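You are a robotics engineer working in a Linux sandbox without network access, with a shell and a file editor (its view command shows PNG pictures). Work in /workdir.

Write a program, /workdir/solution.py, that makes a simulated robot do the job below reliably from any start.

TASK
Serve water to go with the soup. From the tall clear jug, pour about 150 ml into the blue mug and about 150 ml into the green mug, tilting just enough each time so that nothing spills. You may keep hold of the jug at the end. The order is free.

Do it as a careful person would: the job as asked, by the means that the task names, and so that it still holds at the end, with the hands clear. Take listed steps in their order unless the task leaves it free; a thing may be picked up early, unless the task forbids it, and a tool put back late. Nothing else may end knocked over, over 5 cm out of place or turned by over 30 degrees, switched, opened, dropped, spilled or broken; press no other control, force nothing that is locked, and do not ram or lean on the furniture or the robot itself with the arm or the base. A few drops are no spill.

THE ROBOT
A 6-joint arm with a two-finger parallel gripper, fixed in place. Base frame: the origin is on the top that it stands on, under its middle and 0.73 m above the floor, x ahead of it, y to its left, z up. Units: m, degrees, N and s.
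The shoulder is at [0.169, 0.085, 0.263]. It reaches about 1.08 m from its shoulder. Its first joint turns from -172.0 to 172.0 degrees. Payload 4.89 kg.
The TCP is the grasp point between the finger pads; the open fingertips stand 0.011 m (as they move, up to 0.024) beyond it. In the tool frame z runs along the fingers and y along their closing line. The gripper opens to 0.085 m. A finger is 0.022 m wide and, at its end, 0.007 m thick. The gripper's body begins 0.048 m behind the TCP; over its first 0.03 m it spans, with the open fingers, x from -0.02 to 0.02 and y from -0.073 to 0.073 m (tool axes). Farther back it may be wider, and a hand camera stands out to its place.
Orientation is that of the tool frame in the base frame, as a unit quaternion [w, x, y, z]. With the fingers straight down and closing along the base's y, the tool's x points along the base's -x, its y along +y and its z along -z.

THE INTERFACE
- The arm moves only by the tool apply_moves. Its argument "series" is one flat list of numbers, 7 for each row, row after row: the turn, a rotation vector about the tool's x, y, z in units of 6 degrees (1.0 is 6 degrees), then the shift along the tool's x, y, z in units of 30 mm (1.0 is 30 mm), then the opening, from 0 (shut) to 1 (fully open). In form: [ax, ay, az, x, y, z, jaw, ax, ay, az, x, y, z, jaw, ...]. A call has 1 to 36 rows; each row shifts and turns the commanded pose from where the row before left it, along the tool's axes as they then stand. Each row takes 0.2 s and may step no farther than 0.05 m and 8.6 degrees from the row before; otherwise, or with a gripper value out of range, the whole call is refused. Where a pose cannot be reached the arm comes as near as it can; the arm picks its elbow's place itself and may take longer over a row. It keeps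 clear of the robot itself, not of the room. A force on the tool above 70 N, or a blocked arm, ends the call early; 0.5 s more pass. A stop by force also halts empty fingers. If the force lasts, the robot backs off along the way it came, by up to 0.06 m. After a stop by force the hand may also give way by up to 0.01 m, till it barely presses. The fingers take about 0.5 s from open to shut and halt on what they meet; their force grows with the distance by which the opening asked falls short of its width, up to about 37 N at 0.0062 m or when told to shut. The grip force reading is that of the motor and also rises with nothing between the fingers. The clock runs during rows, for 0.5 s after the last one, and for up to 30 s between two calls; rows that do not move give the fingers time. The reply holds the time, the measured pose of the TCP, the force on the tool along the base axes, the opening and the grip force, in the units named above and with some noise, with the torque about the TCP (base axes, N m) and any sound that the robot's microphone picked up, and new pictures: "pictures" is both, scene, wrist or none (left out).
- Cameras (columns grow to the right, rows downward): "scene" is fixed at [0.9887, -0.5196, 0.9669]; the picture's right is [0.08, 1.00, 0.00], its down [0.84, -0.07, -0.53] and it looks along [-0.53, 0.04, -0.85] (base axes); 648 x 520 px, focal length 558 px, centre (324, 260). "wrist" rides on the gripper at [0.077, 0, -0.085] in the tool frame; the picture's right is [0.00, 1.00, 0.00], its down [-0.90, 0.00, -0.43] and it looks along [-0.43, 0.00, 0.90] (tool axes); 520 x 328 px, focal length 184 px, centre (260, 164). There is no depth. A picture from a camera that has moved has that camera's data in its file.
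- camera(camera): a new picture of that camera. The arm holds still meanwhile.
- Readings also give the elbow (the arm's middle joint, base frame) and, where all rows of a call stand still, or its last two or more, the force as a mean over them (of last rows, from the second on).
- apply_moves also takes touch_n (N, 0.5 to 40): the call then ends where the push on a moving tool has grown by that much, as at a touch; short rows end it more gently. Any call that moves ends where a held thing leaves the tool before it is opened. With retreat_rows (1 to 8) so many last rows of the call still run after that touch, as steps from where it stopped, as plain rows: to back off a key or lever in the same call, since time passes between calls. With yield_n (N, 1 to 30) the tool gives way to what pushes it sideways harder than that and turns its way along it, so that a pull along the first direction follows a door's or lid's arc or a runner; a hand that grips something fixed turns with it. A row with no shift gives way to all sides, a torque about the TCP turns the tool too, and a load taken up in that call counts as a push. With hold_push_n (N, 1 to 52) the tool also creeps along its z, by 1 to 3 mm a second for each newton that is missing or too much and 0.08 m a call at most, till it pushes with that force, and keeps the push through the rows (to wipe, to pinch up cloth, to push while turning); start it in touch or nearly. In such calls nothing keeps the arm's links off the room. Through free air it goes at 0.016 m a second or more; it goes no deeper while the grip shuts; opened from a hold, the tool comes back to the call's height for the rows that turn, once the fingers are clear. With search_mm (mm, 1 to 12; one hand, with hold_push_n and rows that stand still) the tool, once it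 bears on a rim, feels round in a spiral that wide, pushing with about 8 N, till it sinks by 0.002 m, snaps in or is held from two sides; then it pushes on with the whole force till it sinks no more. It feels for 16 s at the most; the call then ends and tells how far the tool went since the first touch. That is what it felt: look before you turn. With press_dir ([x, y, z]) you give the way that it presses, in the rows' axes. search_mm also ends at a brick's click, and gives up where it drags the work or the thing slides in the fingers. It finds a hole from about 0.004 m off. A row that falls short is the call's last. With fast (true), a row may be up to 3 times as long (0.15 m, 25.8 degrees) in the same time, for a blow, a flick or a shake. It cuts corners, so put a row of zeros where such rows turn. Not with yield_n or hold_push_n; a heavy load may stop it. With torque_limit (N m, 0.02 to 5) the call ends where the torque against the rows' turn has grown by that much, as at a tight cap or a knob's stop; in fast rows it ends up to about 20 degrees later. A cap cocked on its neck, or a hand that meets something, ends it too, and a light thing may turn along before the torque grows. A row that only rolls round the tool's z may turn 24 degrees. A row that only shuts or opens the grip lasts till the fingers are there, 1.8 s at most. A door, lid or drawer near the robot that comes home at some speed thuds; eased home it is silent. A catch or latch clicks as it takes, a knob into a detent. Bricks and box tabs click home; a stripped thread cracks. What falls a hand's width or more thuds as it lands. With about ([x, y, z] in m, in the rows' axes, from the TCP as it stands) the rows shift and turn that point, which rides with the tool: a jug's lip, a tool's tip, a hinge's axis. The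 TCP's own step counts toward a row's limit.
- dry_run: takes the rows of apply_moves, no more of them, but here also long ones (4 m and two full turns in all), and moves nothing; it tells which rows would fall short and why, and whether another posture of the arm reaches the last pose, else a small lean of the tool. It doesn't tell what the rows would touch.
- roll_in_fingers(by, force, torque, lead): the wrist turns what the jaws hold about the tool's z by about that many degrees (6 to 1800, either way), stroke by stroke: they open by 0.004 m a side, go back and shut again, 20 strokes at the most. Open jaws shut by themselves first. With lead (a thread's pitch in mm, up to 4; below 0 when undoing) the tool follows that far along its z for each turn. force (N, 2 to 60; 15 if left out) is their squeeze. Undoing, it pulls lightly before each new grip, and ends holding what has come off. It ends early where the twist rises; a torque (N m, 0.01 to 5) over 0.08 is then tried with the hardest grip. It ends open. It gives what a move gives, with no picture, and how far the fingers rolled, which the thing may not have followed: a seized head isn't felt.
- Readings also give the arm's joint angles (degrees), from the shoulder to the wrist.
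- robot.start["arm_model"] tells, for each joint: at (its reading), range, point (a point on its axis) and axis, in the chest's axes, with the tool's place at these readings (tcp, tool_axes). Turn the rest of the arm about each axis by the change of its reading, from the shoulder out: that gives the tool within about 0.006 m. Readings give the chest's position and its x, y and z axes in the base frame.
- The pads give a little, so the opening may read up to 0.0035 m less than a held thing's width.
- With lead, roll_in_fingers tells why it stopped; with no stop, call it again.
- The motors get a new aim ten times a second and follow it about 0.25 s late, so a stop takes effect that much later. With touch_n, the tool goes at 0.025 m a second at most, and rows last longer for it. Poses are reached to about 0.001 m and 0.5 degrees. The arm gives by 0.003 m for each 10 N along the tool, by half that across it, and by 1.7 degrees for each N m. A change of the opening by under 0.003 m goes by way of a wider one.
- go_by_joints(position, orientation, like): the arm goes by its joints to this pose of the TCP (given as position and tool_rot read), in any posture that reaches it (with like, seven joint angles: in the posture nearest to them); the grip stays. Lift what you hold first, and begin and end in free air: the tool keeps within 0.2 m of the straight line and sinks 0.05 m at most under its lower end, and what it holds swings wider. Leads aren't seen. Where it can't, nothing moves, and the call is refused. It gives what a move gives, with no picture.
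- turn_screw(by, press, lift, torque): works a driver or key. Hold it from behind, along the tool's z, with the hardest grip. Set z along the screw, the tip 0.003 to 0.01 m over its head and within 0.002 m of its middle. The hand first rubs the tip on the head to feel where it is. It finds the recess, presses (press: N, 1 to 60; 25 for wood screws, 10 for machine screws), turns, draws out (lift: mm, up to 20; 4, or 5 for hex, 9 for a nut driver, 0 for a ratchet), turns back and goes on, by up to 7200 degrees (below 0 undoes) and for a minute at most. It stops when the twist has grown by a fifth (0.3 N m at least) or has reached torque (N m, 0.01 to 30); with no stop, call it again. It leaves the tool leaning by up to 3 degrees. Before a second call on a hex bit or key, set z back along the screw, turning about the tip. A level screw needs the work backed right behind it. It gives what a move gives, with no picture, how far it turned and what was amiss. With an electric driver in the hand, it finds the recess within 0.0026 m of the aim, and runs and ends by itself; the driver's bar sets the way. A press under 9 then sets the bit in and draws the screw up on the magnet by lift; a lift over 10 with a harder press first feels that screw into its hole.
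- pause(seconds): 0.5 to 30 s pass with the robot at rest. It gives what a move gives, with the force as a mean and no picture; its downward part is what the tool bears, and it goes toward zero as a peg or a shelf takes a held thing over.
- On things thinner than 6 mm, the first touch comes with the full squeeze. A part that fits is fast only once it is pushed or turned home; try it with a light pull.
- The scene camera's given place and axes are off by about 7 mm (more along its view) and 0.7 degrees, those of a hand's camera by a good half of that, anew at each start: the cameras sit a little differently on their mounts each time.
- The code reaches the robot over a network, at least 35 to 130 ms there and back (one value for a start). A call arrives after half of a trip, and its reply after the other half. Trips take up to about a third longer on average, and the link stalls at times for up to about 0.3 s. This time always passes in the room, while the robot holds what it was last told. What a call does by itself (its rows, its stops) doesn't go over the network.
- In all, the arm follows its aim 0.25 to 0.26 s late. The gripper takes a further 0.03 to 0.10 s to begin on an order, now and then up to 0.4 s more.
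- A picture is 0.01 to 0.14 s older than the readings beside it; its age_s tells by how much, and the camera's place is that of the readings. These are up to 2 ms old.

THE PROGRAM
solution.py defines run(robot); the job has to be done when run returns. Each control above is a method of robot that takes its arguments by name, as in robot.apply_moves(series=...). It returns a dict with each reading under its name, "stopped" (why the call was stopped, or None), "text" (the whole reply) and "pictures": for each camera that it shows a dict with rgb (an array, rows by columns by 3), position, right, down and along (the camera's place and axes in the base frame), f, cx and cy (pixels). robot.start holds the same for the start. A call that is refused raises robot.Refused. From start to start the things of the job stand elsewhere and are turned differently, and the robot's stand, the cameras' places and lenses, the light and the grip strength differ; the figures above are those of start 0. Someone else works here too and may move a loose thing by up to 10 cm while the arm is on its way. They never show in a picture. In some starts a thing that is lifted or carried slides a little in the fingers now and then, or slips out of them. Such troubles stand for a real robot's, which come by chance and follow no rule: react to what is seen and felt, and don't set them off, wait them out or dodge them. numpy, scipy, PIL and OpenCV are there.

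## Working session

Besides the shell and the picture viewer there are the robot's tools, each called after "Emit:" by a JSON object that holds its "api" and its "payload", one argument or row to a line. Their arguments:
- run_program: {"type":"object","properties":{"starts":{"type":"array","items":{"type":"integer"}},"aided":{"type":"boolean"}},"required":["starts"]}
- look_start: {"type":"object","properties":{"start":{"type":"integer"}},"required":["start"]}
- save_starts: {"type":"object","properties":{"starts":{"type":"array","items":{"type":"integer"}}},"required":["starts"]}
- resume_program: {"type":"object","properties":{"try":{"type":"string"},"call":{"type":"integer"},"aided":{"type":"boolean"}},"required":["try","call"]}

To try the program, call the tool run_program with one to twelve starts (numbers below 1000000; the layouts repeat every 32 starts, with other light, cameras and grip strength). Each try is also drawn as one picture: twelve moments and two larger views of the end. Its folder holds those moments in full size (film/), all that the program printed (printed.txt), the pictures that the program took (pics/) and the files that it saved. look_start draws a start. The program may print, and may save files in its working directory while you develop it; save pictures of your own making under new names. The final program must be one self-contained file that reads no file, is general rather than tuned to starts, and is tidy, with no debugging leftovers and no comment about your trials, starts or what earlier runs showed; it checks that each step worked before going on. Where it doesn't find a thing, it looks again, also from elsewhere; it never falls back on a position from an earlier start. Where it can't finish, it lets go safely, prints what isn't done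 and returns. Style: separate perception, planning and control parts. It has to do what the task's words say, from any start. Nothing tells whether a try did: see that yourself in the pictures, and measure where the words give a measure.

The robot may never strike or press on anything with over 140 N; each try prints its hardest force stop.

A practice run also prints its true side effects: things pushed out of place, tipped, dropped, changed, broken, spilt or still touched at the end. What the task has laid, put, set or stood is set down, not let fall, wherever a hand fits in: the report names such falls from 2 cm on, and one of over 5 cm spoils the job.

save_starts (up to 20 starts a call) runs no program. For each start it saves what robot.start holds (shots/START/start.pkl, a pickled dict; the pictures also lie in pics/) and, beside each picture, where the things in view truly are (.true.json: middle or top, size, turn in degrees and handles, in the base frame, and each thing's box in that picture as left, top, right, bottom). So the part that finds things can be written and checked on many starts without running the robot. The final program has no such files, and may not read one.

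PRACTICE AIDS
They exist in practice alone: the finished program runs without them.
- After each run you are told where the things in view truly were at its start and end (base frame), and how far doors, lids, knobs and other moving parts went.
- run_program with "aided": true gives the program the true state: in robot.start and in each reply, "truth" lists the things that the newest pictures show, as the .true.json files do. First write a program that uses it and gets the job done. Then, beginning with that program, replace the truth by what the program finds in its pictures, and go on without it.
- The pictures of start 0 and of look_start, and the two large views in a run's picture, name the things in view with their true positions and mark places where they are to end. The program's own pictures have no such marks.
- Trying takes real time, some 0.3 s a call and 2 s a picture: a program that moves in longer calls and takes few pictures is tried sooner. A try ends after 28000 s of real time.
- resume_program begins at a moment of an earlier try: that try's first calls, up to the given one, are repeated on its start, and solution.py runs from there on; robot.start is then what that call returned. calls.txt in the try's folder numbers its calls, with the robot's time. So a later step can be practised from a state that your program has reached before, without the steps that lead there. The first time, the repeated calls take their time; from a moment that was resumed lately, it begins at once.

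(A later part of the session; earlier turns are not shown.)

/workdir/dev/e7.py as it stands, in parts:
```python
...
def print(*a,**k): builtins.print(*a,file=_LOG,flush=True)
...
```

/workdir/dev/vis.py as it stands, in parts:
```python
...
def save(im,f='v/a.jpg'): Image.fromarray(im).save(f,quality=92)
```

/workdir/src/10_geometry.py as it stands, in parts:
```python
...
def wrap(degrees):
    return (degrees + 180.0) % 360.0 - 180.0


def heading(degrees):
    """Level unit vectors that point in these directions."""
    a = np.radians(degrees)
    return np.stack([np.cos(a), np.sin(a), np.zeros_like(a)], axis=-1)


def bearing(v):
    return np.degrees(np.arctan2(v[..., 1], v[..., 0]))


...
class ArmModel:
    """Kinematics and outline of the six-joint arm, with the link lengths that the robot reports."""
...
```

```bash
cd /workdir && ls -la . src dev runs && cat src/10_geometry.py
```

```text
.:
total 52
drwxr-xr-x  9 agent agent  4096 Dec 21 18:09 .
drwxr-xr-x 22 root  root   4096 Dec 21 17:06 ..
drwxr-xr-x  2 agent agent  4096 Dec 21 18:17 dev
drwxr-xr-x  2 agent agent  4096 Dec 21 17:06 pics
drwxr-xr-x 28 agent agent  4096 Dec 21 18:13 runs
drwxr-xr-x 42 agent agent  4096 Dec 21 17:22 shots
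-rw-r--r--  1 agent agent 13744 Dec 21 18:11 solution.py
drwxr-xr-x  2 agent agent  4096 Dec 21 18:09 src
drwxr-xr-x  3 agent agent  4096 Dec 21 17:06 start0
drwxr-xr-x  2 agent agent  4096 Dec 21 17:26 v

dev:
total 68
drwxr-xr-x 2 agent agent 4096 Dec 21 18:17 .
drwxr-xr-x 9 agent agent 4096 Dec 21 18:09 ..
-rw-r--r-- 1 agent agent 2484 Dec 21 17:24 base.py
-rw-r--r-- 1 agent agent 1210 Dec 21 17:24 e1.py
-rw-r--r-- 1 agent agent 1467 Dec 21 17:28 e2.py
-rw-r--r-- 1 agent agent 1486 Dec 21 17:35 e3.py
-rw-r--r-- 1 agent agent   99 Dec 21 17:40 e4.py
-rw-r--r-- 1 agent agent  347 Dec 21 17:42 e5.py
-rw-r--r-- 1 agent agent 2778 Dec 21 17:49 e6.py
-rw-r--r-- 1 agent agent 4271 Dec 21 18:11 e7.py
-rw-r--r-- 1 agent agent 3414 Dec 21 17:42 exp.py
-rw-r--r-- 1 agent agent 1416 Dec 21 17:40 kin.py
-rw-r--r-- 1 agent agent  919 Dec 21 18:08 t1.py
-rw-r--r-- 1 agent agent 1188 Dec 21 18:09 t2.py
-rw-r--r-- 1 agent agent  968 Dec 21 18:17 t3.py
-rw-r--r-- 1 agent agent 1206 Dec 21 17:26 vis.py

runs:
total 112
drwxr-xr-x 28 agent agent 4096 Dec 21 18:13 .
drwxr-xr-x  9 agent agent 4096 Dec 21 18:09 ..
drwxr-xr-x  4 agent agent 4096 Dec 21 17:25 003_start24
drwxr-xr-x  4 agent agent 4096 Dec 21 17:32 004_start5
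drwxr-xr-x  4 agent agent 4096 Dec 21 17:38 005_start2
drwxr-xr-x  4 agent agent 4096 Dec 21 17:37 005_start5
drwxr-xr-x  4 agent agent 4096 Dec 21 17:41 006_start0
drwxr-xr-x  4 agent agent 4096 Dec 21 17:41 006_start2
drwxr-xr-x  4 agent agent 4096 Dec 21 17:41 006_start34
drwxr-xr-x  4 agent agent 4096 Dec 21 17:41 006_start5
drwxr-xr-x  4 agent agent 4096 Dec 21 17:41 006_start66
drwxr-xr-x  4 agent agent 4096 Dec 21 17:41 006_start98
drwxr-xr-x  4 agent agent 4096 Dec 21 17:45 007_start2
drwxr-xr-x  4 agent agent 4096 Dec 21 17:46 007_start66
drwxr-xr-x  4 agent agent 4096 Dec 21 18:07 008_start2
drwxr-xr-x  4 agent agent 4096 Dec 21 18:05 008_start98
drwxr-xr-x  4 agent agent 4096 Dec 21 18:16 009_start13
drwxr-xr-x  4 agent agent 4096 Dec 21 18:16 009_start26
drwxr-xr-x  4 agent agent 4096 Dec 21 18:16 009_start29
drwxr-xr-x  4 agent agent 4096 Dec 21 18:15 009_start3
drwxr-xr-x  4 agent agent 4096 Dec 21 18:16 009_start34
drwxr-xr-x  4 agent agent 4096 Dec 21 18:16 009_start35
drwxr-xr-x  4 agent agent 4096 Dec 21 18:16 009_start36
drwxr-xr-x  4 agent agent 4096 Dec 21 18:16 009_start4
drwxr-xr-x  4 agent agent 4096 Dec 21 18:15 009_start45
drwxr-xr-x  4 agent agent 4096 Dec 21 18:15 009_start61
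drwxr-xr-x  4 agent agent 4096 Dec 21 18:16 009_start7
drwxr-xr-x  4 agent agent 4096 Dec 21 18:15 009_start8

src:
total 20
drwxr-xr-x 2 agent agent 4096 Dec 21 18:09 .
drwxr-xr-x 9 agent agent 4096 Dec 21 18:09 ..
-rw-r--r-- 1 agent agent 9473 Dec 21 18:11 10_geometry.py
"""Pour about 150 ml of water from the jug into the blue mug and into the green mug.

The filled jug is too heavy to be pinched across its handle: it would swing round between the pads.
So the hand comes from the side and clamps the handle with one finger through its loop, and the jug
is carried tilted, where it nearly balances in that grip.  The amount poured is weighed at the wrist.

Parts: geometry and models, perception, planning, control, and the job itself.
Lengths are in metres, angles in degrees and volumes in millilitres unless a name says otherwise.
"""
import itertools
from dataclasses import dataclass, replace

import cv2
import numpy as np
from scipy import ndimage
from scipy.optimize import least_squares, minimize
from scipy.spatial.transform import Rotation

# ======================================================================================================
# Geometry and models
# ======================================================================================================

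X, Y, Z = np.eye(3)


def unit(v):
    return v / np.linalg.norm(v, axis=-1, keepdims=True)


def wrap(degrees):
    return (degrees + 180.0) % 360.0 - 180.0


def heading(degrees):
    """Level unit vectors that point in these directions."""
    a = np.radians(degrees)
    return np.stack([np.cos(a), np.sin(a), np.zeros_like(a)], axis=-1)


def bearing(v):
    return np.degrees(np.arctan2(v[..., 1], v[..., 0]))


def turn(axis, degrees):
    """4x4 rotations about an axis through the origin, one for each angle."""
    a = np.radians(np.asarray(degrees, float))[..., None, None]
    k = np.zeros((4, 4))
    k[:3, :3] = np.cross(np.eye(3), axis)
    return np.eye(4) + np.sin(a) * k + (1 - np.cos(a)) * (k @ k)


def shift(v):
    """4x4 translations, one for each vector."""
    v = np.asarray(v, float)
    pose = np.broadcast_to(np.eye(4), v.shape[:-1] + (4, 4)).copy()
    pose[..., :3, 3] = v
    return pose


def frame(origin, z, x):
    """The pose with this z axis whose x axis is as near to x as can be."""
    z = unit(z)
    x = unit(x - z * (x @ z))
    pose = shift(origin)
    pose[:3, :3] = np.column_stack([x, np.cross(z, x), z])
    return pose


def place(pose, points):
    """Points (n, 3) given in the poses' own axes, in the outer frame."""
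    return points @ np.swapaxes(pose[..., :3, :3], -1, -2) + pose[..., None, :3, 3]


def rotation_between(a, b):
    """The rotation vector (degrees, in the axes of a) that takes pose a to pose b."""
    return Rotation.from_matrix(a[:3, :3].T @ b[:3, :3]).as_rotvec(degrees=True)


def ease(n):
    """n fractions from just over 0 to 1 that start and end slowly."""
    return (1 - np.cos(np.pi * np.arange(1, n + 1) / n)) / 2


def straight(a, b, step=0.03, angle=6.0):
    """Poses on the straight way from a (left out) to b."""
    twist = rotation_between(a, b)
    way = b[:3, 3] - a[:3, 3]
    n = int(max(np.linalg.norm(way) / step, np.linalg.norm(twist) / angle)) + 1
    t = np.arange(1, n + 1)[:, None] / n
    poses = shift(a[:3, 3] + t * way)
    poses[:, :3, :3] = a[:3, :3] @ Rotation.from_rotvec(t * twist, degrees=True).as_matrix()
    return poses


def ring(radius, z, n):
    return heading(np.arange(n) * 360.0 / n) * radius + z * Z


class Jug:
    """The jug's shape.  Its frame: origin under the body's axis, x toward the handle, z up."""
    HEIGHT = 0.21
    WALL = np.array([(0.000, 0.050), (0.006, 0.055), (0.020, 0.058), (0.045, 0.0595), (0.080, 0.057),
                     (0.130, 0.050), (0.170, 0.046), (0.210, 0.048)])            # height, radius
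    STRAP = np.array([(0.068, 0.186), (0.085, 0.181), (0.099, 0.169), (0.107, 0.153), (0.108, 0.137),
                      (0.103, 0.118), (0.095, 0.098), (0.085, 0.078), (0.072, 0.064)])  # x, z of its middle
    LIP = np.array([-0.060, 0.0, HEIGHT])
    RIM_Z = 0.209

    @staticmethod
    def rim(n):
        """Points round the rim: a circle that is drawn out to the spout."""
        angle = np.arange(n) * 360.0 / n
        radius = 0.0470 + 0.0125 * np.exp(-(np.abs(angle - 180.0) / 21.0) ** 1.5)
        return heading(angle) * radius[:, None] + Jug.RIM_Z * Z

    @staticmethod
    def hull():
        """Points on the outside, as spheres (x, y, z, radius)."""
        heights = np.linspace(0, Jug.HEIGHT, 8)
        rings = [ring(np.interp(z, *Jug.WALL.T), z, 12) for z in heights]
        points = np.vstack(rings + [Jug.LIP])
        strap = np.insert(Jug.STRAP[::2], 1, 0.0, axis=1)
        return np.vstack([np.c_[points, np.zeros(len(points))], np.c_[strap, np.full(len(strap), 0.012)]])

    @staticmethod
    def depth(tilt):
        """How far the jug's lowest point lies under its origin when it is tilted toward the spout."""
        a = np.radians(np.asarray(tilt, float))[..., None]
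        return np.max(Jug.WALL[:, 1] * np.sin(a) - Jug.WALL[:, 0] * np.cos(a), axis=-1)


class Mug:
    RADIUS = 0.039
    HEIGHT = 0.095
    REACH = 0.078           # from its axis to the end of its handle


class Tumbler:
    RADIUS = 0.039
    HEIGHT = 0.092


def chain(start, end, radius, n):
    """n spheres in a row."""
    return np.c_[np.linspace(start, end, n), np.full(n, radius)]


class ArmModel:
    """Kinematics and outline of the six-joint arm, with the link lengths that the robot reports."""
    HAND = np.vstack([
        chain((0, 0, -0.26), (0, 0, -0.10), 0.043, 7),             # last link and the gripper's base
        chain((0, -0.052, -0.062), (0, 0.052, -0.062), 0.024, 5),  # knuckles
        [(0.080, 0, -0.097, 0.026), (0.050, 0, -0.110, 0.016),     # camera and its bracket
         (-0.050, 0, -0.098, 0.026)]])                             # box on the other side
    FINGERS = np.vstack([chain((0, s * 0.038, -0.035), (0, s * 0.026, 0.012), 0.014, 3) for s in (-1, 1)])
    PLATE = np.array([(-0.115, -0.240, 0.0), (0.160, 0.115, 0.112)])      # corners of the stand
    MAST = (-0.080, -0.185, 0.035)                                        # x, y, radius

    def __init__(self, start):
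        model = start["arm_model"]
        points, axes = np.array(model["point"]), np.array(model["axis"])

        def across(v, axis):
            return np.linalg.norm(np.cross(v, axis))

        self.shoulder = np.array(start["chest position"]) + points[0]
        self.upper = across(points[3] - points[1], axes[1])
        self.fore = across(points[4] - points[3], axes[1])
        self.side = (points[5] - points[0]) @ axes[1]
        self.link = across(points[6] - points[5], axes[6])
        self.hand = (np.array(model["tcp"]) - points[5]) @ axes[6]
        self.limits = np.delete(np.array(model["range"]), 2, axis=0)

    def joints(self, poses, branch):
        """Joint angles for tool poses with the wrist bent to one side (branch +1 or -1); NaN out of reach."""
        wrist = poses[..., :3, 3] - self.hand * poses[..., :3, 2] - self.shoulder
        with np.errstate(invalid="ignore"):
            out = np.sqrt(wrist[..., 0] ** 2 + wrist[..., 1] ** 2 - self.side ** 2)
            q1 = bearing(wrist) - np.degrees(np.arctan2(self.side, out))
            m = turn(Z, -q1) @ poses @ turn(Y, 180.0)
            q5 = branch * np.degrees(np.arccos(np.clip(-m[..., 1, 2], -1, 1)))
            pitch = np.arctan2(branch * m[..., 0, 2], branch * m[..., 2, 2])
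            q6 = -bearing((turn(X, q5 - 90.0) @ turn(Y, -np.degrees(pitch)) @ m)[..., 0])
            a, b = out - self.link * np.cos(pitch), wrist[..., 2] + self.link * np.sin(pitch)
            q3 = np.arccos((a * a + b * b - self.upper ** 2 - self.fore ** 2) / (2 * self.upper * self.fore))
            q2 = np.arctan2(a, b) - np.arctan2(self.fore * np.sin(q3), self.upper + self.fore * np.cos(q3))
            q4 = (np.degrees(q2 + q3 - pitch) - self.limits[3, 0]) % 360.0 + self.limits[3, 0]
        return np.stack([q1, np.degrees(q2), np.degrees(q3), q4, q5, q6], axis=-1)

    def _links(self, q):
        """The frames of the upper arm, forearm, wrist and tool."""
        upper = shift(self.shoulder) @ turn(Z, q[..., 0]) @ turn(Y, q[..., 1])
        fore = upper @ shift(self.upper * Z) @ turn(Y, q[..., 2])
        wrist = fore @ shift(self.fore * Z + self.side * Y) @ turn(Y, -q[..., 3])
        tool = (wrist @ shift(self.link * X) @ turn(X, 90.0 - q[..., 4]) @ turn(Z, -q[..., 5])
                @ turn(Y, 180.0) @ shift(self.hand * Z))
        return upper, fore, wrist, tool

    def tool(self, q):
        return self._links(q)[-1]

    def spheres(self, q):
        """Spheres (..., n, 4) that cover the upper arm, the forearm, the wrist and the hand."""
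        shapes = (chain((0, 0.135, 0), (0, 0.135, self.upper), 0.062, 8),
                  np.vstack([[(0, 0.01, 0, 0.066)], chain((0, 0.007, 0.06), (0, 0.007, self.fore), 0.043, 9)]),
                  np.vstack([chain((0, -0.155, 0), (0, -0.04, 0), 0.045, 4),
                             chain((-0.02, 0, 0), (0.06, 0, 0), 0.044, 3)]),
                  np.vstack([self.HAND, self.FINGERS]))
        return [carry_spheres(link, shape) for link, shape in zip(self._links(q), shapes)]


def carry_spheres(poses, spheres):
    centres = place(poses, spheres[:, :3])
    return np.concatenate([centres, np.broadcast_to(spheres[:, 3:], centres.shape[:-1] + (1,))], axis=-1)


def joint_readings(reply):
    return np.delete(np.array(reply["joint angles"], float), 2)


def tool_pose(reply):
    pose = shift(reply["position"])
    pose[:3, :3] = Rotation.from_quat(np.roll(reply["tool_rot"], -1)).as_matrix()
    return pose
```

```bash
cd /workdir && cat dev/vis.py && cat dev/e7.py && cat dev/t3.py
```

```text
import numpy as np, cv2, pickle
from PIL import Image
def proj(pic,P):
    d=np.asarray(P)-pic['position']; z=d@pic['along']
    return np.stack([pic['cx']+pic['f']*(d@pic['right'])/z,pic['cy']+pic['f']*(d@pic['down'])/z],-1)
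def rect(pic,o,u,v,ur,vr,res=0.00025,grid=0.01,off=-0.5):
    U,V=np.meshgrid(np.arange(ur[0],ur[1],res),np.arange(vr[1],vr[0],-res))
    q=(proj(pic,o+U[...,None]*u+V[...,None]*v)+off).astype(np.float32)
    im=cv2.remap(pic['rgb'],q[...,0],q[...,1],cv2.INTER_CUBIC)
    if grid:
        for a in np.arange(np.ceil(ur[0]/grid),ur[1]/grid)*grid:
            x=int(round((a-ur[0])/res))
            cv2.putText(im,'%d'%round(a*100),(x-8,12),0,0.45,(255,255,0),1)
            for b in np.arange(np.ceil(vr[0]/grid),vr[1]/grid)*grid:
                y=int(round((vr[1]-b)/res)); cv2.circle(im,(x,y),1,(0,255,0),-1)
        for b in np.arange(np.ceil(vr[0]/grid),vr[1]/grid)*grid:
            cv2.putText(im,'%d'%round(b*100),(0,int(round((vr[1]-b)/res))+4),0,0.45,(255,255,0),1)
    return im
def hcat(ims):
    H=max(i.shape[0] for i in ims); return np.hstack([np.pad(i,((0,H-i.shape[0]),(0,0),(0,0))) for i in ims])
def save(im,f='v/a.jpg'): Image.fromarray(im).save(f,quality=92)
import pickle,time,builtins,datetime
_LOG=open('out.txt','w')
def print(*a,**k): builtins.print(*a,file=_LOG,flush=True)
class A_:
    def __init__(s,robot): s.robot=robot; s.r=robot.start; s.aim=tool_pose(s.r); s.jaw=1.0; s.log=[s.r]; s.M=ArmModel(s.r)
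    def note(s,r): s.r=r; s.log.append(r); return r
    def follow(s,poses,jaw=None,**kw):
        if jaw is not None: s.jaw=jaw
        for i in range(0,len(poses),36):
            ser=[]
            for T in poses[i:i+36]:
                ser+=[*(rotation_between(s.aim,T)/6),*(s.aim[:3,:3].T@(T[:3,3]-s.aim[:3,3])/0.03),s.jaw]; s.aim=T
            r=s.note(s.robot.apply_moves(series=[float(x) for x in ser],**kw))
            if r['stopped']: print('STOP',r['stopped']); s.aim=tool_pose(r); return False
        return True
    def line(s,T,step=0.03,**kw): return s.follow(straight(s.aim,T,step),**kw)
    def hold(s,n,**kw): return s.follow([s.aim]*n,**kw)
    def go(s,T,br):
        q=s.M.joints(T,br)
        try: r=s.note(s.robot.go_by_joints(position=T[:3,3].tolist(),orientation=np.roll(Rotation.from_matrix(T[:3,:3]).as_quat(),1).tolist(),like=np.insert(q,2,0).tolist()))
        except s.robot.Refused as e: print('refused',e,q.round()); return False
        s.aim=tool_pose(r)
        if np.abs(joint_readings(r)-q).max()>3: print('other posture',q.round(),joint_readings(r))
        return True
def things(r):
    out=[]
    for t in r['truth']:
        if t['name'] in('mug','water jug'): out.append((np.array(t['centre'])*[1,1,0]-(0.019 if t['name']=='mug' else 0.028)*heading(t['yaw']),t['yaw'],t))
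    return out
def run(robot):
    A=A_(robot); M=A.M; th=things(A.r); t0=time.monotonic()
    A.line(shift((0.42-A.aim[2,3])*Z)@A.aim)
    mid=np.mean([bearing(t[0]-M.shoulder) for t in th]); out=heading(mid); left=heading(mid+90)
    for rad,lat,side,lean in [(0.40,0.12,1,0),(0.62,0.12,1,0),(0.84,0.10,1,20),(0.84,-0.10,-1,20),(0.62,-0.12,-1,0),(0.42,-0.10,-1,0)]:
        T=frame(M.shoulder*[1,1,0]+rad*out+lat*left+0.36*Z,-Z+np.tan(np.radians(lean))*out,side*left)
        if A.go(T,1): A.hold(1,pictures='wrist')
    A.note(robot.camera(camera='scene')); print('survey',A.r.get('time'),time.monotonic()-t0)
    A.hold(1)
    c,yaw,_=things(A.r)[0]; J=shift(c)@turn(Z,yaw); beta=15
    G=shift((0.106,0,0.128))@turn(Y,8)@frame(np.zeros(3),-Y*np.cos(np.radians(beta))-Z*np.sin(np.radians(beta)),Z)@shift(0.002*Z)
    pre=J@G@shift(-0.08*Z)
    if np.isnan(M.joints(J@G,-1)).any() or not A.go(shift(0.22*Z)@pre,-1): print('no grasp'); pickle.dump(A.log,open('log.pkl','wb')); return
    A.line(pre,jaw=0.45,pictures='both')
    c,yaw,_=things(A.r)[0]; J2=shift(c)@turn(Z,yaw); print('moved',np.abs(J2-J).max().round(3))
    if np.abs(J2-J).max()>0.005: pickle.dump(A.log,open('log.pkl','wb')); return
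    A.line(J@G,step=0.01,touch_n=6); A.hold(1,jaw=0.25); A.hold(5,jaw=0,pictures='wrist')
    def rel(tag):
        j=things(A.r)[0][2]; K=np.linalg.inv(tool_pose(A.r)@np.linalg.inv(G)); hd,cc=place(K,np.array([j['handles'][0],j['centre']])); d=hd-cc
        print(tag,'t',A.r['time'],'tilt',j['tilt'],'rel %.1f'%np.degrees(np.arctan2(d[2],d[0])-np.arctan2(.029,.081)),'Fz',A.r['mean force'][2],'gap',A.r['finger_gap'],A.r['finger_force'],'dh',((hd-[.109,0,.134])*1000).round(),'dc',((cc-[.028,0,.105])*1000).round(),'real %d'%(time.monotonic()-t0))
    rel('shut')
    def tip(t):
        t=np.asarray(t,float); lift=np.interp(t,[0,20,35,52],[0,-0.001,0.004,0.03])
        return J@shift((Jug.depth(t)+lift)[...,None]*Z-(0.052*(1-np.cos(np.radians(t))))[...,None]*X)@turn(Y,-t)@G
    for a,b in [(0,20),(20,35),(35,52)]: A.follow(tip(np.linspace(a,b,9)[1:])); A.hold(3); rel('tip')
    low=A.aim; A.line(shift(0.11*Z)@A.aim,step=0.01); A.hold(3,pictures='wrist'); rel('high'); high=A.aim
    far=shift(-0.2*out)@high
    for k in range(3):
        for a,b in((high,far),(far,high)):
            A.follow([shift((b[:3,3]-a[:3,3])*s)@a for s in ease(20)]); A.hold(3); rel('carry')
    A.hold(1,pictures='wrist')
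    A.line(low,step=0.01)
    for a,b in [(52,35),(35,20),(20,0)]: A.follow(tip(np.linspace(a,b,9)[1:])); A.hold(3); rel('down')
    A.hold(1,jaw=0.25); A.hold(3,jaw=0.45); A.line(pre,step=0.015); A.line(shift(0.22*Z)@pre,pictures='scene')
    pickle.dump(A.log,open('log.pkl','wb'))
import sys,pickle,glob; sys.path.insert(0,'dev')
exec(open('src/10_geometry.py').read())
beta=15
G=shift((0.106,0,0.128))@turn(Y,8)@frame(np.zeros(3),-Y*np.cos(np.radians(beta))-Z*np.sin(np.radians(beta)),Z)@shift(0.002*Z)
for s in (13,34,35,4,45,61,8,29,26):
    L=pickle.load(open(f'runs/009_start{s}/log.pkl','rb')); prev=None; print('start',s)
    for i,r in enumerate(L):
        if 'finger_gap' not in r or r['finger_gap']>0.02: continue
        j=[t for t in r['truth'] if t['name']=='water jug'][0]
        J=tool_pose(r)@np.linalg.inv(G); K=np.linalg.inv(J); hd,cc=place(K,np.array([j['handles'][0],j['centre']])); d=hd-cc
        v=np.r_[(hd-[.109,0,.134])*1000,(cc-[.028,0,.105])*1000,np.degrees(np.arctan2(d[2],d[0])-np.arctan2(.029,.081))]
        if prev is not None and np.abs(v-prev).max()>2.5: print('  call',i,'t',r['time'],'tilt',j['tilt'],'foot',j['foot_top_z'][0],v.round().astype(int),'F',r['contact_force'],'gap',r['finger_gap'])
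        prev=v
```

View /workdir/start0/pics/000_scene.png

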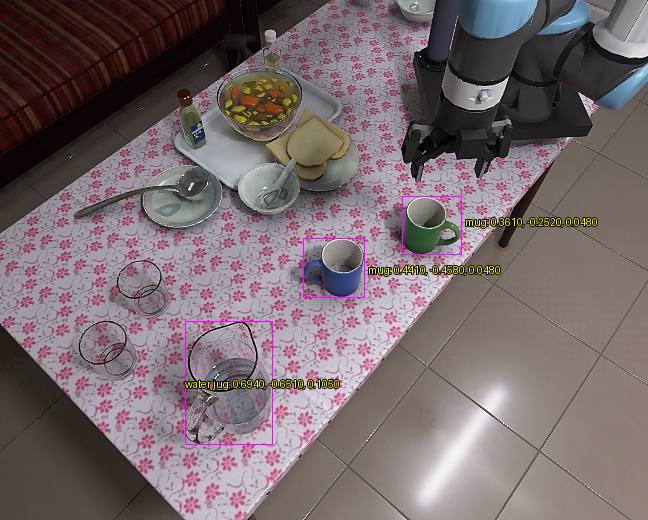

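```bash
cd /workdir && cat dev/e6.py; python3 dev/t3.py; python3 -c "
import json
print(json.dumps(json.load(open('shots/0/pics/000_scene.true.json')),indent=0)[:1800])" 2>/dev/null || ls shots/0 shots/0/pics
```

```text
def run(robot):
    A=Arm(robot)
    A.line([A.p[0],A.p[1],0.42])
    c,h,j=jug(A.r); n=np.cross(Z,h)
    m=[t for t in A.r['truth'] if t['name']=='mug'][0]; y=np.radians(m['yaw']); mug=np.array(m['centre'])*[1,1,0]-0.019*np.array([np.cos(y),np.sin(y),0])
    rt,zt,up,beta=(0.106,0.128,-8,0) if abs(A.p[0]-0.3304)<0.002 else (0.106,0.128,-8,15)
    y=h*np.cos(np.radians(up))+Z*np.sin(np.radians(up)); x=np.cross(y,-n)
    if x[2]<0: x=-x
    z=-n*np.cos(np.radians(beta))-x*np.sin(np.radians(beta)); R=frame(z,x)
    g=c+rt*h+zt*Z+0.002*z; pre=g-0.08*z
    goto(A,[pre[0],pre[1],0.35],R)
    A.line(pre,R,jaw=0.45); A.line(g,R,step=0.01,touch_n=5); g=A.p
    A.hold(1,jaw=0.25); A.hold(5,jaw=0,pictures='wrist'); show(A,' shut')
    J0=np.column_stack([h,n,Z]); Rg=J0.T@A.R; pg=J0.T@(A.p-c)
    def JR(yaw,t): return rot(Z,yaw)@rot([0,-1,0],t)
    def tool(yaw,t,pt,at):
        J=JR(yaw,t); return at+J@(pg-pt),J@Rg
    LIP=np.array([-0.06,0,0.21])
    def rel(tag,t):
        cc,hh,el,j=jug_frame(A.r); p,R=pose(A.r); J=R@Rg.T; nn=J[:,1]
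        d=J.T@(np.array(j['handles'][0])-cc); ang=np.degrees(np.arctan2(d[2],d[0])-np.arctan2(.029,.081))
        print(tag,'cmd %.1f meas %.1f tilt %d rel %.1f'%(t,np.degrees(np.arccos(J[2,2])),j['tilt'],ang),'F',A.r['mean force'],'Tn %.2f'%(np.array(A.r['wrist_torque'])@-nn),'gap',A.r['finger_gap'],A.r['finger_force'],'dh',((J.T@(np.array(j['handles'][0])-p)+pg-[.109,0,.134])*1000).round(),'dc',((J.T@(cc-p)+pg-[.028,0,.105])*1000).round(),'t',A.r['time'])
    yaw=j['yaw']; E=np.array([-0.052,0,0]); e=c-0.052*h
    for a,b in [(0,10),(10,20),(20,30),(30,40),(40,50)]:
        A.follow([tool(yaw,t,E,e+Z*(0.003+0.006*t/40+max(0,t-35)*0.002)) for t in np.linspace(a,b,6)[1:]]); A.hold(3); rel('tip',b)
    A.line(A.p+0.12*Z,step=0.01); A.hold(3,pictures='both'); rel('high',50)
    lip=A.p+JR(yaw,50)@(LIP-pg); goal=mug+0.25*Z+np.array([0.01,0,0])
    A.follow([tool(yaw*(1-s),50,LIP,lip+(goal-lip)*s) for s in (1-np.cos(np.linspace(0,np.pi,36)))/2]); A.hold(3); rel('over',50)
    for k in range(2): A.note(robot.pause(seconds=15)); rel('weigh',50)
    at=lambda t: mug+np.array([0.01,0,0.125+max(0,68-t)/18*0.125])
    cur=50
    for t in [60,65,68,70,71,72,73,74,75,76,77,78,79,80,81,82,83,84]:
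        A.follow([tool(0,u,LIP,at(u)) for u in np.linspace(cur,t,int(t-cur)+2)[1:]]); cur=t
        if t in(68,78): A.hold(1,pictures='both')
        for k in range(1 if t<70 else 2): A.note(robot.pause(seconds=3)); rel('pour',t)
        if A.r['mean force'][2]>-11.9: break
    for k in range(3): A.note(robot.pause(seconds=6)); rel('wait',cur)
    A.follow([tool(0,u,LIP,at(u)) for u in np.linspace(cur,50,30)[1:]])
    for k in range(2): A.note(robot.pause(seconds=15)); rel('weigh',50)
    A.hold(1,pictures='both')
    A.save()
start 13
  call 23 t 39.2 tilt 38 foot -0.008 [-1 -1  0  0 -1 -4  3] F [-0.5, 0.2, -9.0] gap 0.0149
  call 31 t 58.1 tilt 53 foot 0.129 [-1 -3 -3 -1 -2 -5  1] F [0.5, 1.3, -14.8] gap 0.0149
  call 37 t 75.3 tilt 50 foot 0.126 [-2 -4 -7 -3 -5 -3 -3] F [-0.5, -0.3, -14.4] gap 0.0149
  call 43 t 87.9 tilt 34 foot -0.008 [ -2  -6  -9  -2 -12  -7  -1] F [1.1, 0.0, -6.3] gap 0.0153
  call 45 t 91.3 tilt 17 foot -0.007 [ -2  -5  -9  -3 -12  -4  -3] F [1.7, 2.7, -0.9] gap 0.0149
start 34
  call 23 t 41.1 tilt 40 foot -0.008 [-2 -2  1  1 -2 -5  4] F [-1.2, -0.8, -11.6] gap 0.0149
start 35
  call 27 t 47.0 tilt 45 foot 0.12 [ -3   0 -12  -6   0  -2  -7] F [-0.3, 0.2, -8.2] gap 0.0149
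  call 31 t 58.4 tilt 45 foot 0.118 [ -3  -5 -14  -5  -8  -4  -7] F [0.1, -0.3, -7.9] gap 0.0149
start 4
  call 39 t 80.0 tilt 49 foot 0.124 [-2 -6 -8 -3 -9 -3 -3] F [-0.2, 0.3, -14.2] gap 0.0146
  call 43 t 86.9 tilt 34 foot -0.007 [ -2  -7  -9  -2 -11  -8  -1] F [0.6, 1.5, -6.9] gap 0.0154
  call 45 t 90.2 tilt 17 foot -0.005 [ -2  -6  -8  -3 -13  -4  -3] F [1.7, 2.7, 0.9] gap 0.0147
start 45
  call 35 t 69.3 tilt 48 foot 0.125 [-2 -2 -7 -4 -2 -2 -4] F [0.7, 0.0, -14.6] gap 0.015
  call 42 t 85.4 tilt 46 foot 0.015 [ -3  -2 -11  -5  -2  -3  -6] F [-0.1, 0.2, -13.3] gap 0.015
  call 43 t 87.6 tilt 32 foot -0.006 [ -2  -1 -12  -3  -2  -7  -3] F [1.1, 0.2, -7.7] gap 0.0155
start 61
  call 25 t 42.7 tilt 47 foot 0.015 [ -3  -2 -10  -4  -4  -2  -5] F [-1.3, 0.1, -14.1] gap 0.0147
  call 33 t 63.6 tilt 45 foot 0.121 [ -3  -5 -13  -6  -5  -3  -7] F [0.2, 0.3, -14.3] gap 0.0147
  call 35 t 69.3 tilt 45 foot 0.121 [ -4  -7 -15  -6 -12  -5  -7] F [0.2, 0.2, -14.5] gap 0.0147
start 8
  call 27 t 46.8 tilt 53 foot 0.126 [-2 -5 -4 -1 -6 -5  1] F [0.1, -0.5, -14.6] gap 0.0146
  call 29 t 52.6 tilt 50 foot 0.126 [ -2  -8  -8  -3 -13  -5  -2] F [0.3, -0.8, -14.3] gap 0.0146
  call 31 t 58.5 tilt 48 foot 0.12 [ -3  -9 -12  -4 -14  -6  -4] F [0.1, 0.5, -14.5] gap 0.0146
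  call 33 t 64.2 tilt 46 foot 0.119 [ -4 -11 -15  -6 -17  -7  -6] F [0.9, -0.1, -14.2] gap 0.0146
  call 43 t 89.1 tilt 31 foot -0.013 [ -4 -16 -17  -6 -20  -9  -5] F [0.7, 2.3, -2.3] gap 0.0146
  call 47 t 95.8 tilt 11 foot -0.014 [ -4 -16 -17  -7 -17  -5  -8] F [0.3, 6.9, 13.1] gap 0.0152
  call 48 t 97.0 tilt 10 foot -0.013 [ -4 -16 -17  -6 -15  -5  -8] F [1.1, 5.9, 11.0] gap 0.0152
start 29
  call 23 t 41.8 tilt 39 foot -0.008 [-2  0  0  1  0 -4  3] F [-0.7, 0.1, -9.8] gap 0.0147
start 26
  call 23 t 38.1 tilt 37 foot -0.008 [-2 -1  0  0 -1 -3  2] F [-2.0, -1.7, -6.7] gap 0.0148
  call 42 t 84.3 tilt 56 foot -0.011 [-1  0  9  4  1 -1  7] F [-1.5, -5.3, 41.4] gap 0.0148
  call 43 t 86.5 tilt 41 foot -0.008 [ 3 -1 39 10  2 25 11] F [3.7, 8.0, 51.7] gap 0.0153
  call 47 t 93.1 tilt 5 foot -0.006 [11  0 37 12 -3 36  1] F [-6.8, -2.9, 22.6] gap 0.0199
  call 48 t 94.8 tilt 0 foot 0.0 [ 5  0 38 10 -2 28  7] F [0.2, -0.4, 4.5] gap 0.0165
{
"time_s": 0.0,
"things": [
{
"name": "water jug",
"centre": [
0.694,
-0.651,
0.105
],
"size": [
0.175,
0.119,
0.21
],
"yaw": -30.0,
"tilt": 0,
"foot_top_z": [
0.0,
0.21
],
"handles": [
[
0.764,
-0.691,
0.134
]
],
"box": [
185,
321,
272,
444
]
},
{
"name": "mug",
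"centre": [
0.441,
-0.458,
0.048
],
"size": [
0.116,
0.078,
0.095
],
"yaw": -83.0,
"tilt": 0,
"foot_top_z": [
0.0,
0.095
],
"handles": [
[
0.448,
-0.512,
0.056
]
],
"box": [
303,
238,
364,
297
]
},
{
"name": "mug",
"centre": [
0.361,
-0.252,
0.048
],
"size": [
0.116,
0.078,
0.095
],
"yaw": 61.0,
"tilt": 0,
"foot_top_z": [
0.0,
0.095
],
"handles": [
[
0.387,
-0.205,
0.056
]
],
"box": [
402,
196,
461,
254
]
}
]
}
```

```bash
cd /workdir && cat > dev/lay.py <<'EOF'
import sys,pickle,json,glob; sys.path.insert(0,'dev')
exec(open('src/10_geometry.py').read())
def truth_of(things):
    out={}; mugs=[]
    for t in things:
        if t['name']=='mug': mugs.append((np.array(t['centre'])*[1,1,0]-0.019*heading(t['yaw']),t['yaw']))
        if t['name']=='water jug': out['jug']=(np.array(t['centre'])*[1,1,0]-0.028*heading(t['yaw']),t['yaw'])
    out['mugs']=mugs
    return out
def shot(s):
    st=pickle.load(open(f'shots/{s}/start.pkl','rb'))
    return st,truth_of(json.load(open(glob.glob(f'shots/{s}/pics/*scene.true.json')[0]))['things'])
if __name__=='__main__':
    for s in range(32):
        st,t=shot(s); M=ArmModel(st); c,y=t['jug']; d=c-M.shoulder*[1,1,0]
        print(s,'jug',c[:2].round(2),'D %.2f brg %4.0f rel %4.0f'%(np.linalg.norm(d),bearing(d),wrap(y-bearing(d))),'mugs',[(m[0][:2].round(2).tolist(),round(float(np.linalg.norm(m[0]-M.shoulder*[1,1,0])),2)) for m in t['mugs']],'cam',np.round(st['pictures']['scene']['position'],2),'tcp',np.round(st['position'],2))
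    print(M.shoulder,M.upper,M.fore,M.side,M.link,M.hand,M.limits)
EOF
python3 dev/lay.py
cat > dev/v1.py <<'EOF'
import sys,pickle; sys.path.insert(0,'dev')
from vis import *
s=int(sys.argv[1])
L=pickle.load(open(f'runs/009_start{s}/log.pkl','rb'))
P=[r['pictures']['wrist'] for r in L[1:] if 'wrist' in r.get('pictures',{})]
print(len(P))
ims=[p['rgb'] for p in P][:12]
while len(ims)%3: ims.append(np.zeros_like(ims[0]))
save(np.vstack([np.hstack(ims[i:i+3]) for i in range(0,len(ims),3)]))
EOF
python3 dev/v1.py 8
```

```text
0 jug [ 0.67 -0.64] D 0.88 brg  -46 rel   16 mugs [([0.44, -0.44], 0.58), ([0.35, -0.27], 0.4)] cam [ 0.99 -0.52  0.97] tcp [ 0.46 -0.29  0.34]
1 jug [ 0.74 -0.74] D 1.00 brg  -47 rel  -72 mugs [([0.55, -0.44], 0.66), ([0.4, -0.28], 0.44)] cam [ 1.07 -0.45  0.95] tcp [ 0.22 -0.49  0.37]
2 jug [ 0.62 -0.69] D 0.89 brg  -51 rel  101 mugs [([0.3, -0.43], 0.49), ([0.16, -0.26], 0.28)] cam [ 0.87 -0.84  0.88] tcp [ 0.33 -0.55  0.38]
3 jug [ 0.64 -0.67] D 0.88 brg  -49 rel   76 mugs [([0.43, -0.54], 0.66), ([0.21, -0.27], 0.31)] cam [ 0.97 -0.09  0.81] tcp [ 0.07 -0.57  0.43]
4 jug [ 0.48 -0.73] D 0.84 brg  -60 rel  106 mugs [([0.57, -0.49], 0.71), ([0.38, -0.42], 0.53)] cam [ 0.21 -1.03  0.9 ] tcp [-0.   -0.54  0.44]
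5 jug [ 0.73 -0.66] D 0.94 brg  -44 rel  165 mugs [([0.4, -0.47], 0.58), ([0.25, -0.14], 0.24)] cam [ 1.1  -0.71  0.84] tcp [ 0.32 -0.41  0.34]
6 jug [ 0.62 -0.77] D 0.95 brg  -54 rel   65 mugs [([0.4, -0.29], 0.44), ([0.22, -0.34], 0.38)] cam [ 0.68 -1.06  0.92] tcp [ 0.24 -0.47  0.37]
7 jug [ 0.42 -0.69] D 0.77 brg  -62 rel  118 mugs [([0.54, -0.41], 0.63), ([0.39, -0.26], 0.42)] cam [ 0.02 -1.15  1.09] tcp [ 0.24 -0.37  0.41]
8 jug [ 0.45 -0.69] D 0.79 brg  -60 rel  104 mugs [([0.35, -0.5], 0.57), ([0.23, -0.31], 0.35)] cam [0.8  0.05 0.79] tcp [ 0.45 -0.44  0.4 ]
9 jug [ 0.66 -0.63] D 0.87 brg  -46 rel   31 mugs [([0.39, -0.46], 0.57), ([0.33, -0.29], 0.4)] cam [ 0.42 -0.93  0.93] tcp [ 0.48 -0.03  0.35]
10 jug [ 0.64 -0.58] D 0.82 brg  -45 rel -118 mugs [([0.47, -0.47], 0.62), ([0.27, -0.15], 0.25)] cam [ 0.76 -0.73  0.97] tcp [ 0.4  -0.29  0.42]
11 jug [ 0.76 -0.72] D 1.01 brg  -46 rel   87 mugs [([0.68, -0.54], 0.82), ([0.52, -0.36], 0.59)] cam [ 0.91 -0.01  0.77] tcp [ 0.08 -0.49  0.41]
12 jug [ 0.66 -0.58] D 0.83 brg  -44 rel  -37 mugs [([0.35, -0.68], 0.74), ([0.32, -0.23], 0.35)] cam [ 0.93 -0.64  0.94] tcp [ 0.34 -0.52  0.36]
13 jug [ 0.56 -0.69] D 0.85 brg  -54 rel   94 mugs [([0.43, -0.52], 0.64), ([0.56, -0.39], 0.64)] cam [ 0.19 -1.21  1.19] tcp [ 0.08 -0.53  0.42]
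14 jug [ 0.59 -0.68] D 0.87 brg  -52 rel    9 mugs [([0.55, -0.44], 0.66), ([0.36, -0.45], 0.54)] cam [ 0.48 -1.    0.89] tcp [ 0.36 -0.4   0.34]
15 jug [ 0.56 -0.53] D 0.73 brg  -46 rel  -67 mugs [([0.42, -0.67], 0.76), ([0.33, -0.38], 0.46)] cam [ 0.84 -0.37  0.87] tcp [ 0.33 -0.42  0.35]
16 jug [ 0.42 -0.74] D 0.83 brg  -64 rel -168 mugs [([0.51, -0.58], 0.74), ([0.51, -0.37], 0.58)] cam [ 0.38 -1.08  0.76] tcp [ 0.38 -0.44  0.38]
17 jug [ 0.74 -0.73] D 1.00 brg  -47 rel  -66 mugs [([0.69, -0.5], 0.81), ([0.37, -0.3], 0.43)] cam [ 1.12 -0.67  0.92] tcp [ 0.48 -0.08  0.43]
18 jug [ 0.62 -0.58] D 0.80 brg  -46 rel   15 mugs [([0.43, -0.45], 0.58), ([0.19, -0.28], 0.3)] cam [-0.18 -0.57  0.9 ] tcp [ 0.63 -0.14  0.39]
19 jug [ 0.65 -0.58] D 0.82 brg  -44 rel   47 mugs [([0.52, -0.47], 0.66), ([0.32, -0.32], 0.41)] cam [0.54 0.23 0.83] tcp [ 0.33 -0.49  0.37]
20 jug [ 0.46 -0.64] D 0.76 brg  -58 rel -159 mugs [([0.61, -0.46], 0.72), ([0.33, -0.26], 0.38)] cam [ 0.69 -0.7   0.91] tcp [ 0.43 -0.15  0.33]
21 jug [ 0.62 -0.56] D 0.79 brg  -45 rel   17 mugs [([0.44, -0.47], 0.6), ([0.33, -0.29], 0.4)] cam [0.68 0.09 0.85] tcp [ 0.14 -0.59  0.36]
22 jug [ 0.66 -0.69] D 0.91 brg  -49 rel   55 mugs [([0.58, -0.45], 0.69), ([0.33, -0.26], 0.38)] cam [ 0.53 -0.99  0.96] tcp [ 0.56 -0.33  0.38]
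23 jug [ 0.45 -0.72] D 0.82 brg  -61 rel -160 mugs [([0.54, -0.49], 0.69), ([0.43, -0.38], 0.53)] cam [ 0.71 -0.96  0.76] tcp [ 0.47 -0.24  0.37]
24 jug [ 0.52 -0.53] D 0.70 brg  -49 rel  159 mugs [([0.44, -0.34], 0.51), ([0.19, -0.28], 0.31)] cam [ 0.75 -0.76  0.82] tcp [ 0.35 -0.3   0.36]
25 jug [ 0.65 -0.49] D 0.77 brg  -40 rel  -92 mugs [([0.35, -0.33], 0.44), ([0.17, -0.28], 0.3)] cam [ 0.97 -0.54  0.85] tcp [ 0.34 -0.49  0.38]
26 jug [ 0.6  -0.75] D 0.93 brg  -54 rel  117 mugs [([0.47, -0.52], 0.66), ([0.38, -0.34], 0.47)] cam [ 0.37 -1.07  0.91] tcp [ 0.13 -0.47  0.43]
27 jug [ 0.73 -0.69] D 0.96 brg  -46 rel -108 mugs [([0.46, -0.6], 0.72), ([0.34, -0.3], 0.41)] cam [ 0.8  -0.99  0.92] tcp [ 0.09 -0.43  0.43]
28 jug [ 0.63 -0.47] D 0.74 brg  -40 rel  -19 mugs [([0.52, -0.65], 0.8), ([0.27, -0.25], 0.33)] cam [ 1.03 -0.47  0.8 ] tcp [ 0.08 -0.57  0.34]
29 jug [ 0.56 -0.65] D 0.81 brg  -53 rel   80 mugs [([0.55, -0.42], 0.65), ([0.39, -0.5], 0.6)] cam [ 0.52 -1.02  0.8 ] tcp [ 0.2  -0.58  0.37]
30 jug [ 0.72 -0.73] D 0.98 brg  -48 rel  -81 mugs [([0.49, -0.65], 0.78), ([0.23, -0.31], 0.35)] cam [ 1.06 -0.44  0.92] tcp [ 0.33 -0.42  0.34]
31 jug [ 0.66 -0.66] D 0.89 brg  -47 rel  137 mugs [([0.44, -0.56], 0.68), ([0.35, -0.36], 0.46)] cam [ 0.98 -0.79  0.82] tcp [ 0.21 -0.45  0.35]
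[6.00e-02 2.00e-04 2.63e-01] 0.4250944633512327 0.3920237990491814 0.13403634 0.09994208322823779 0.242 [[-170.  170.]
 [ -95.  112.]
 [   2.  164.]
 [ -66.  273.]
 [-170.  170.]
 [-175.  175.]]
10
```

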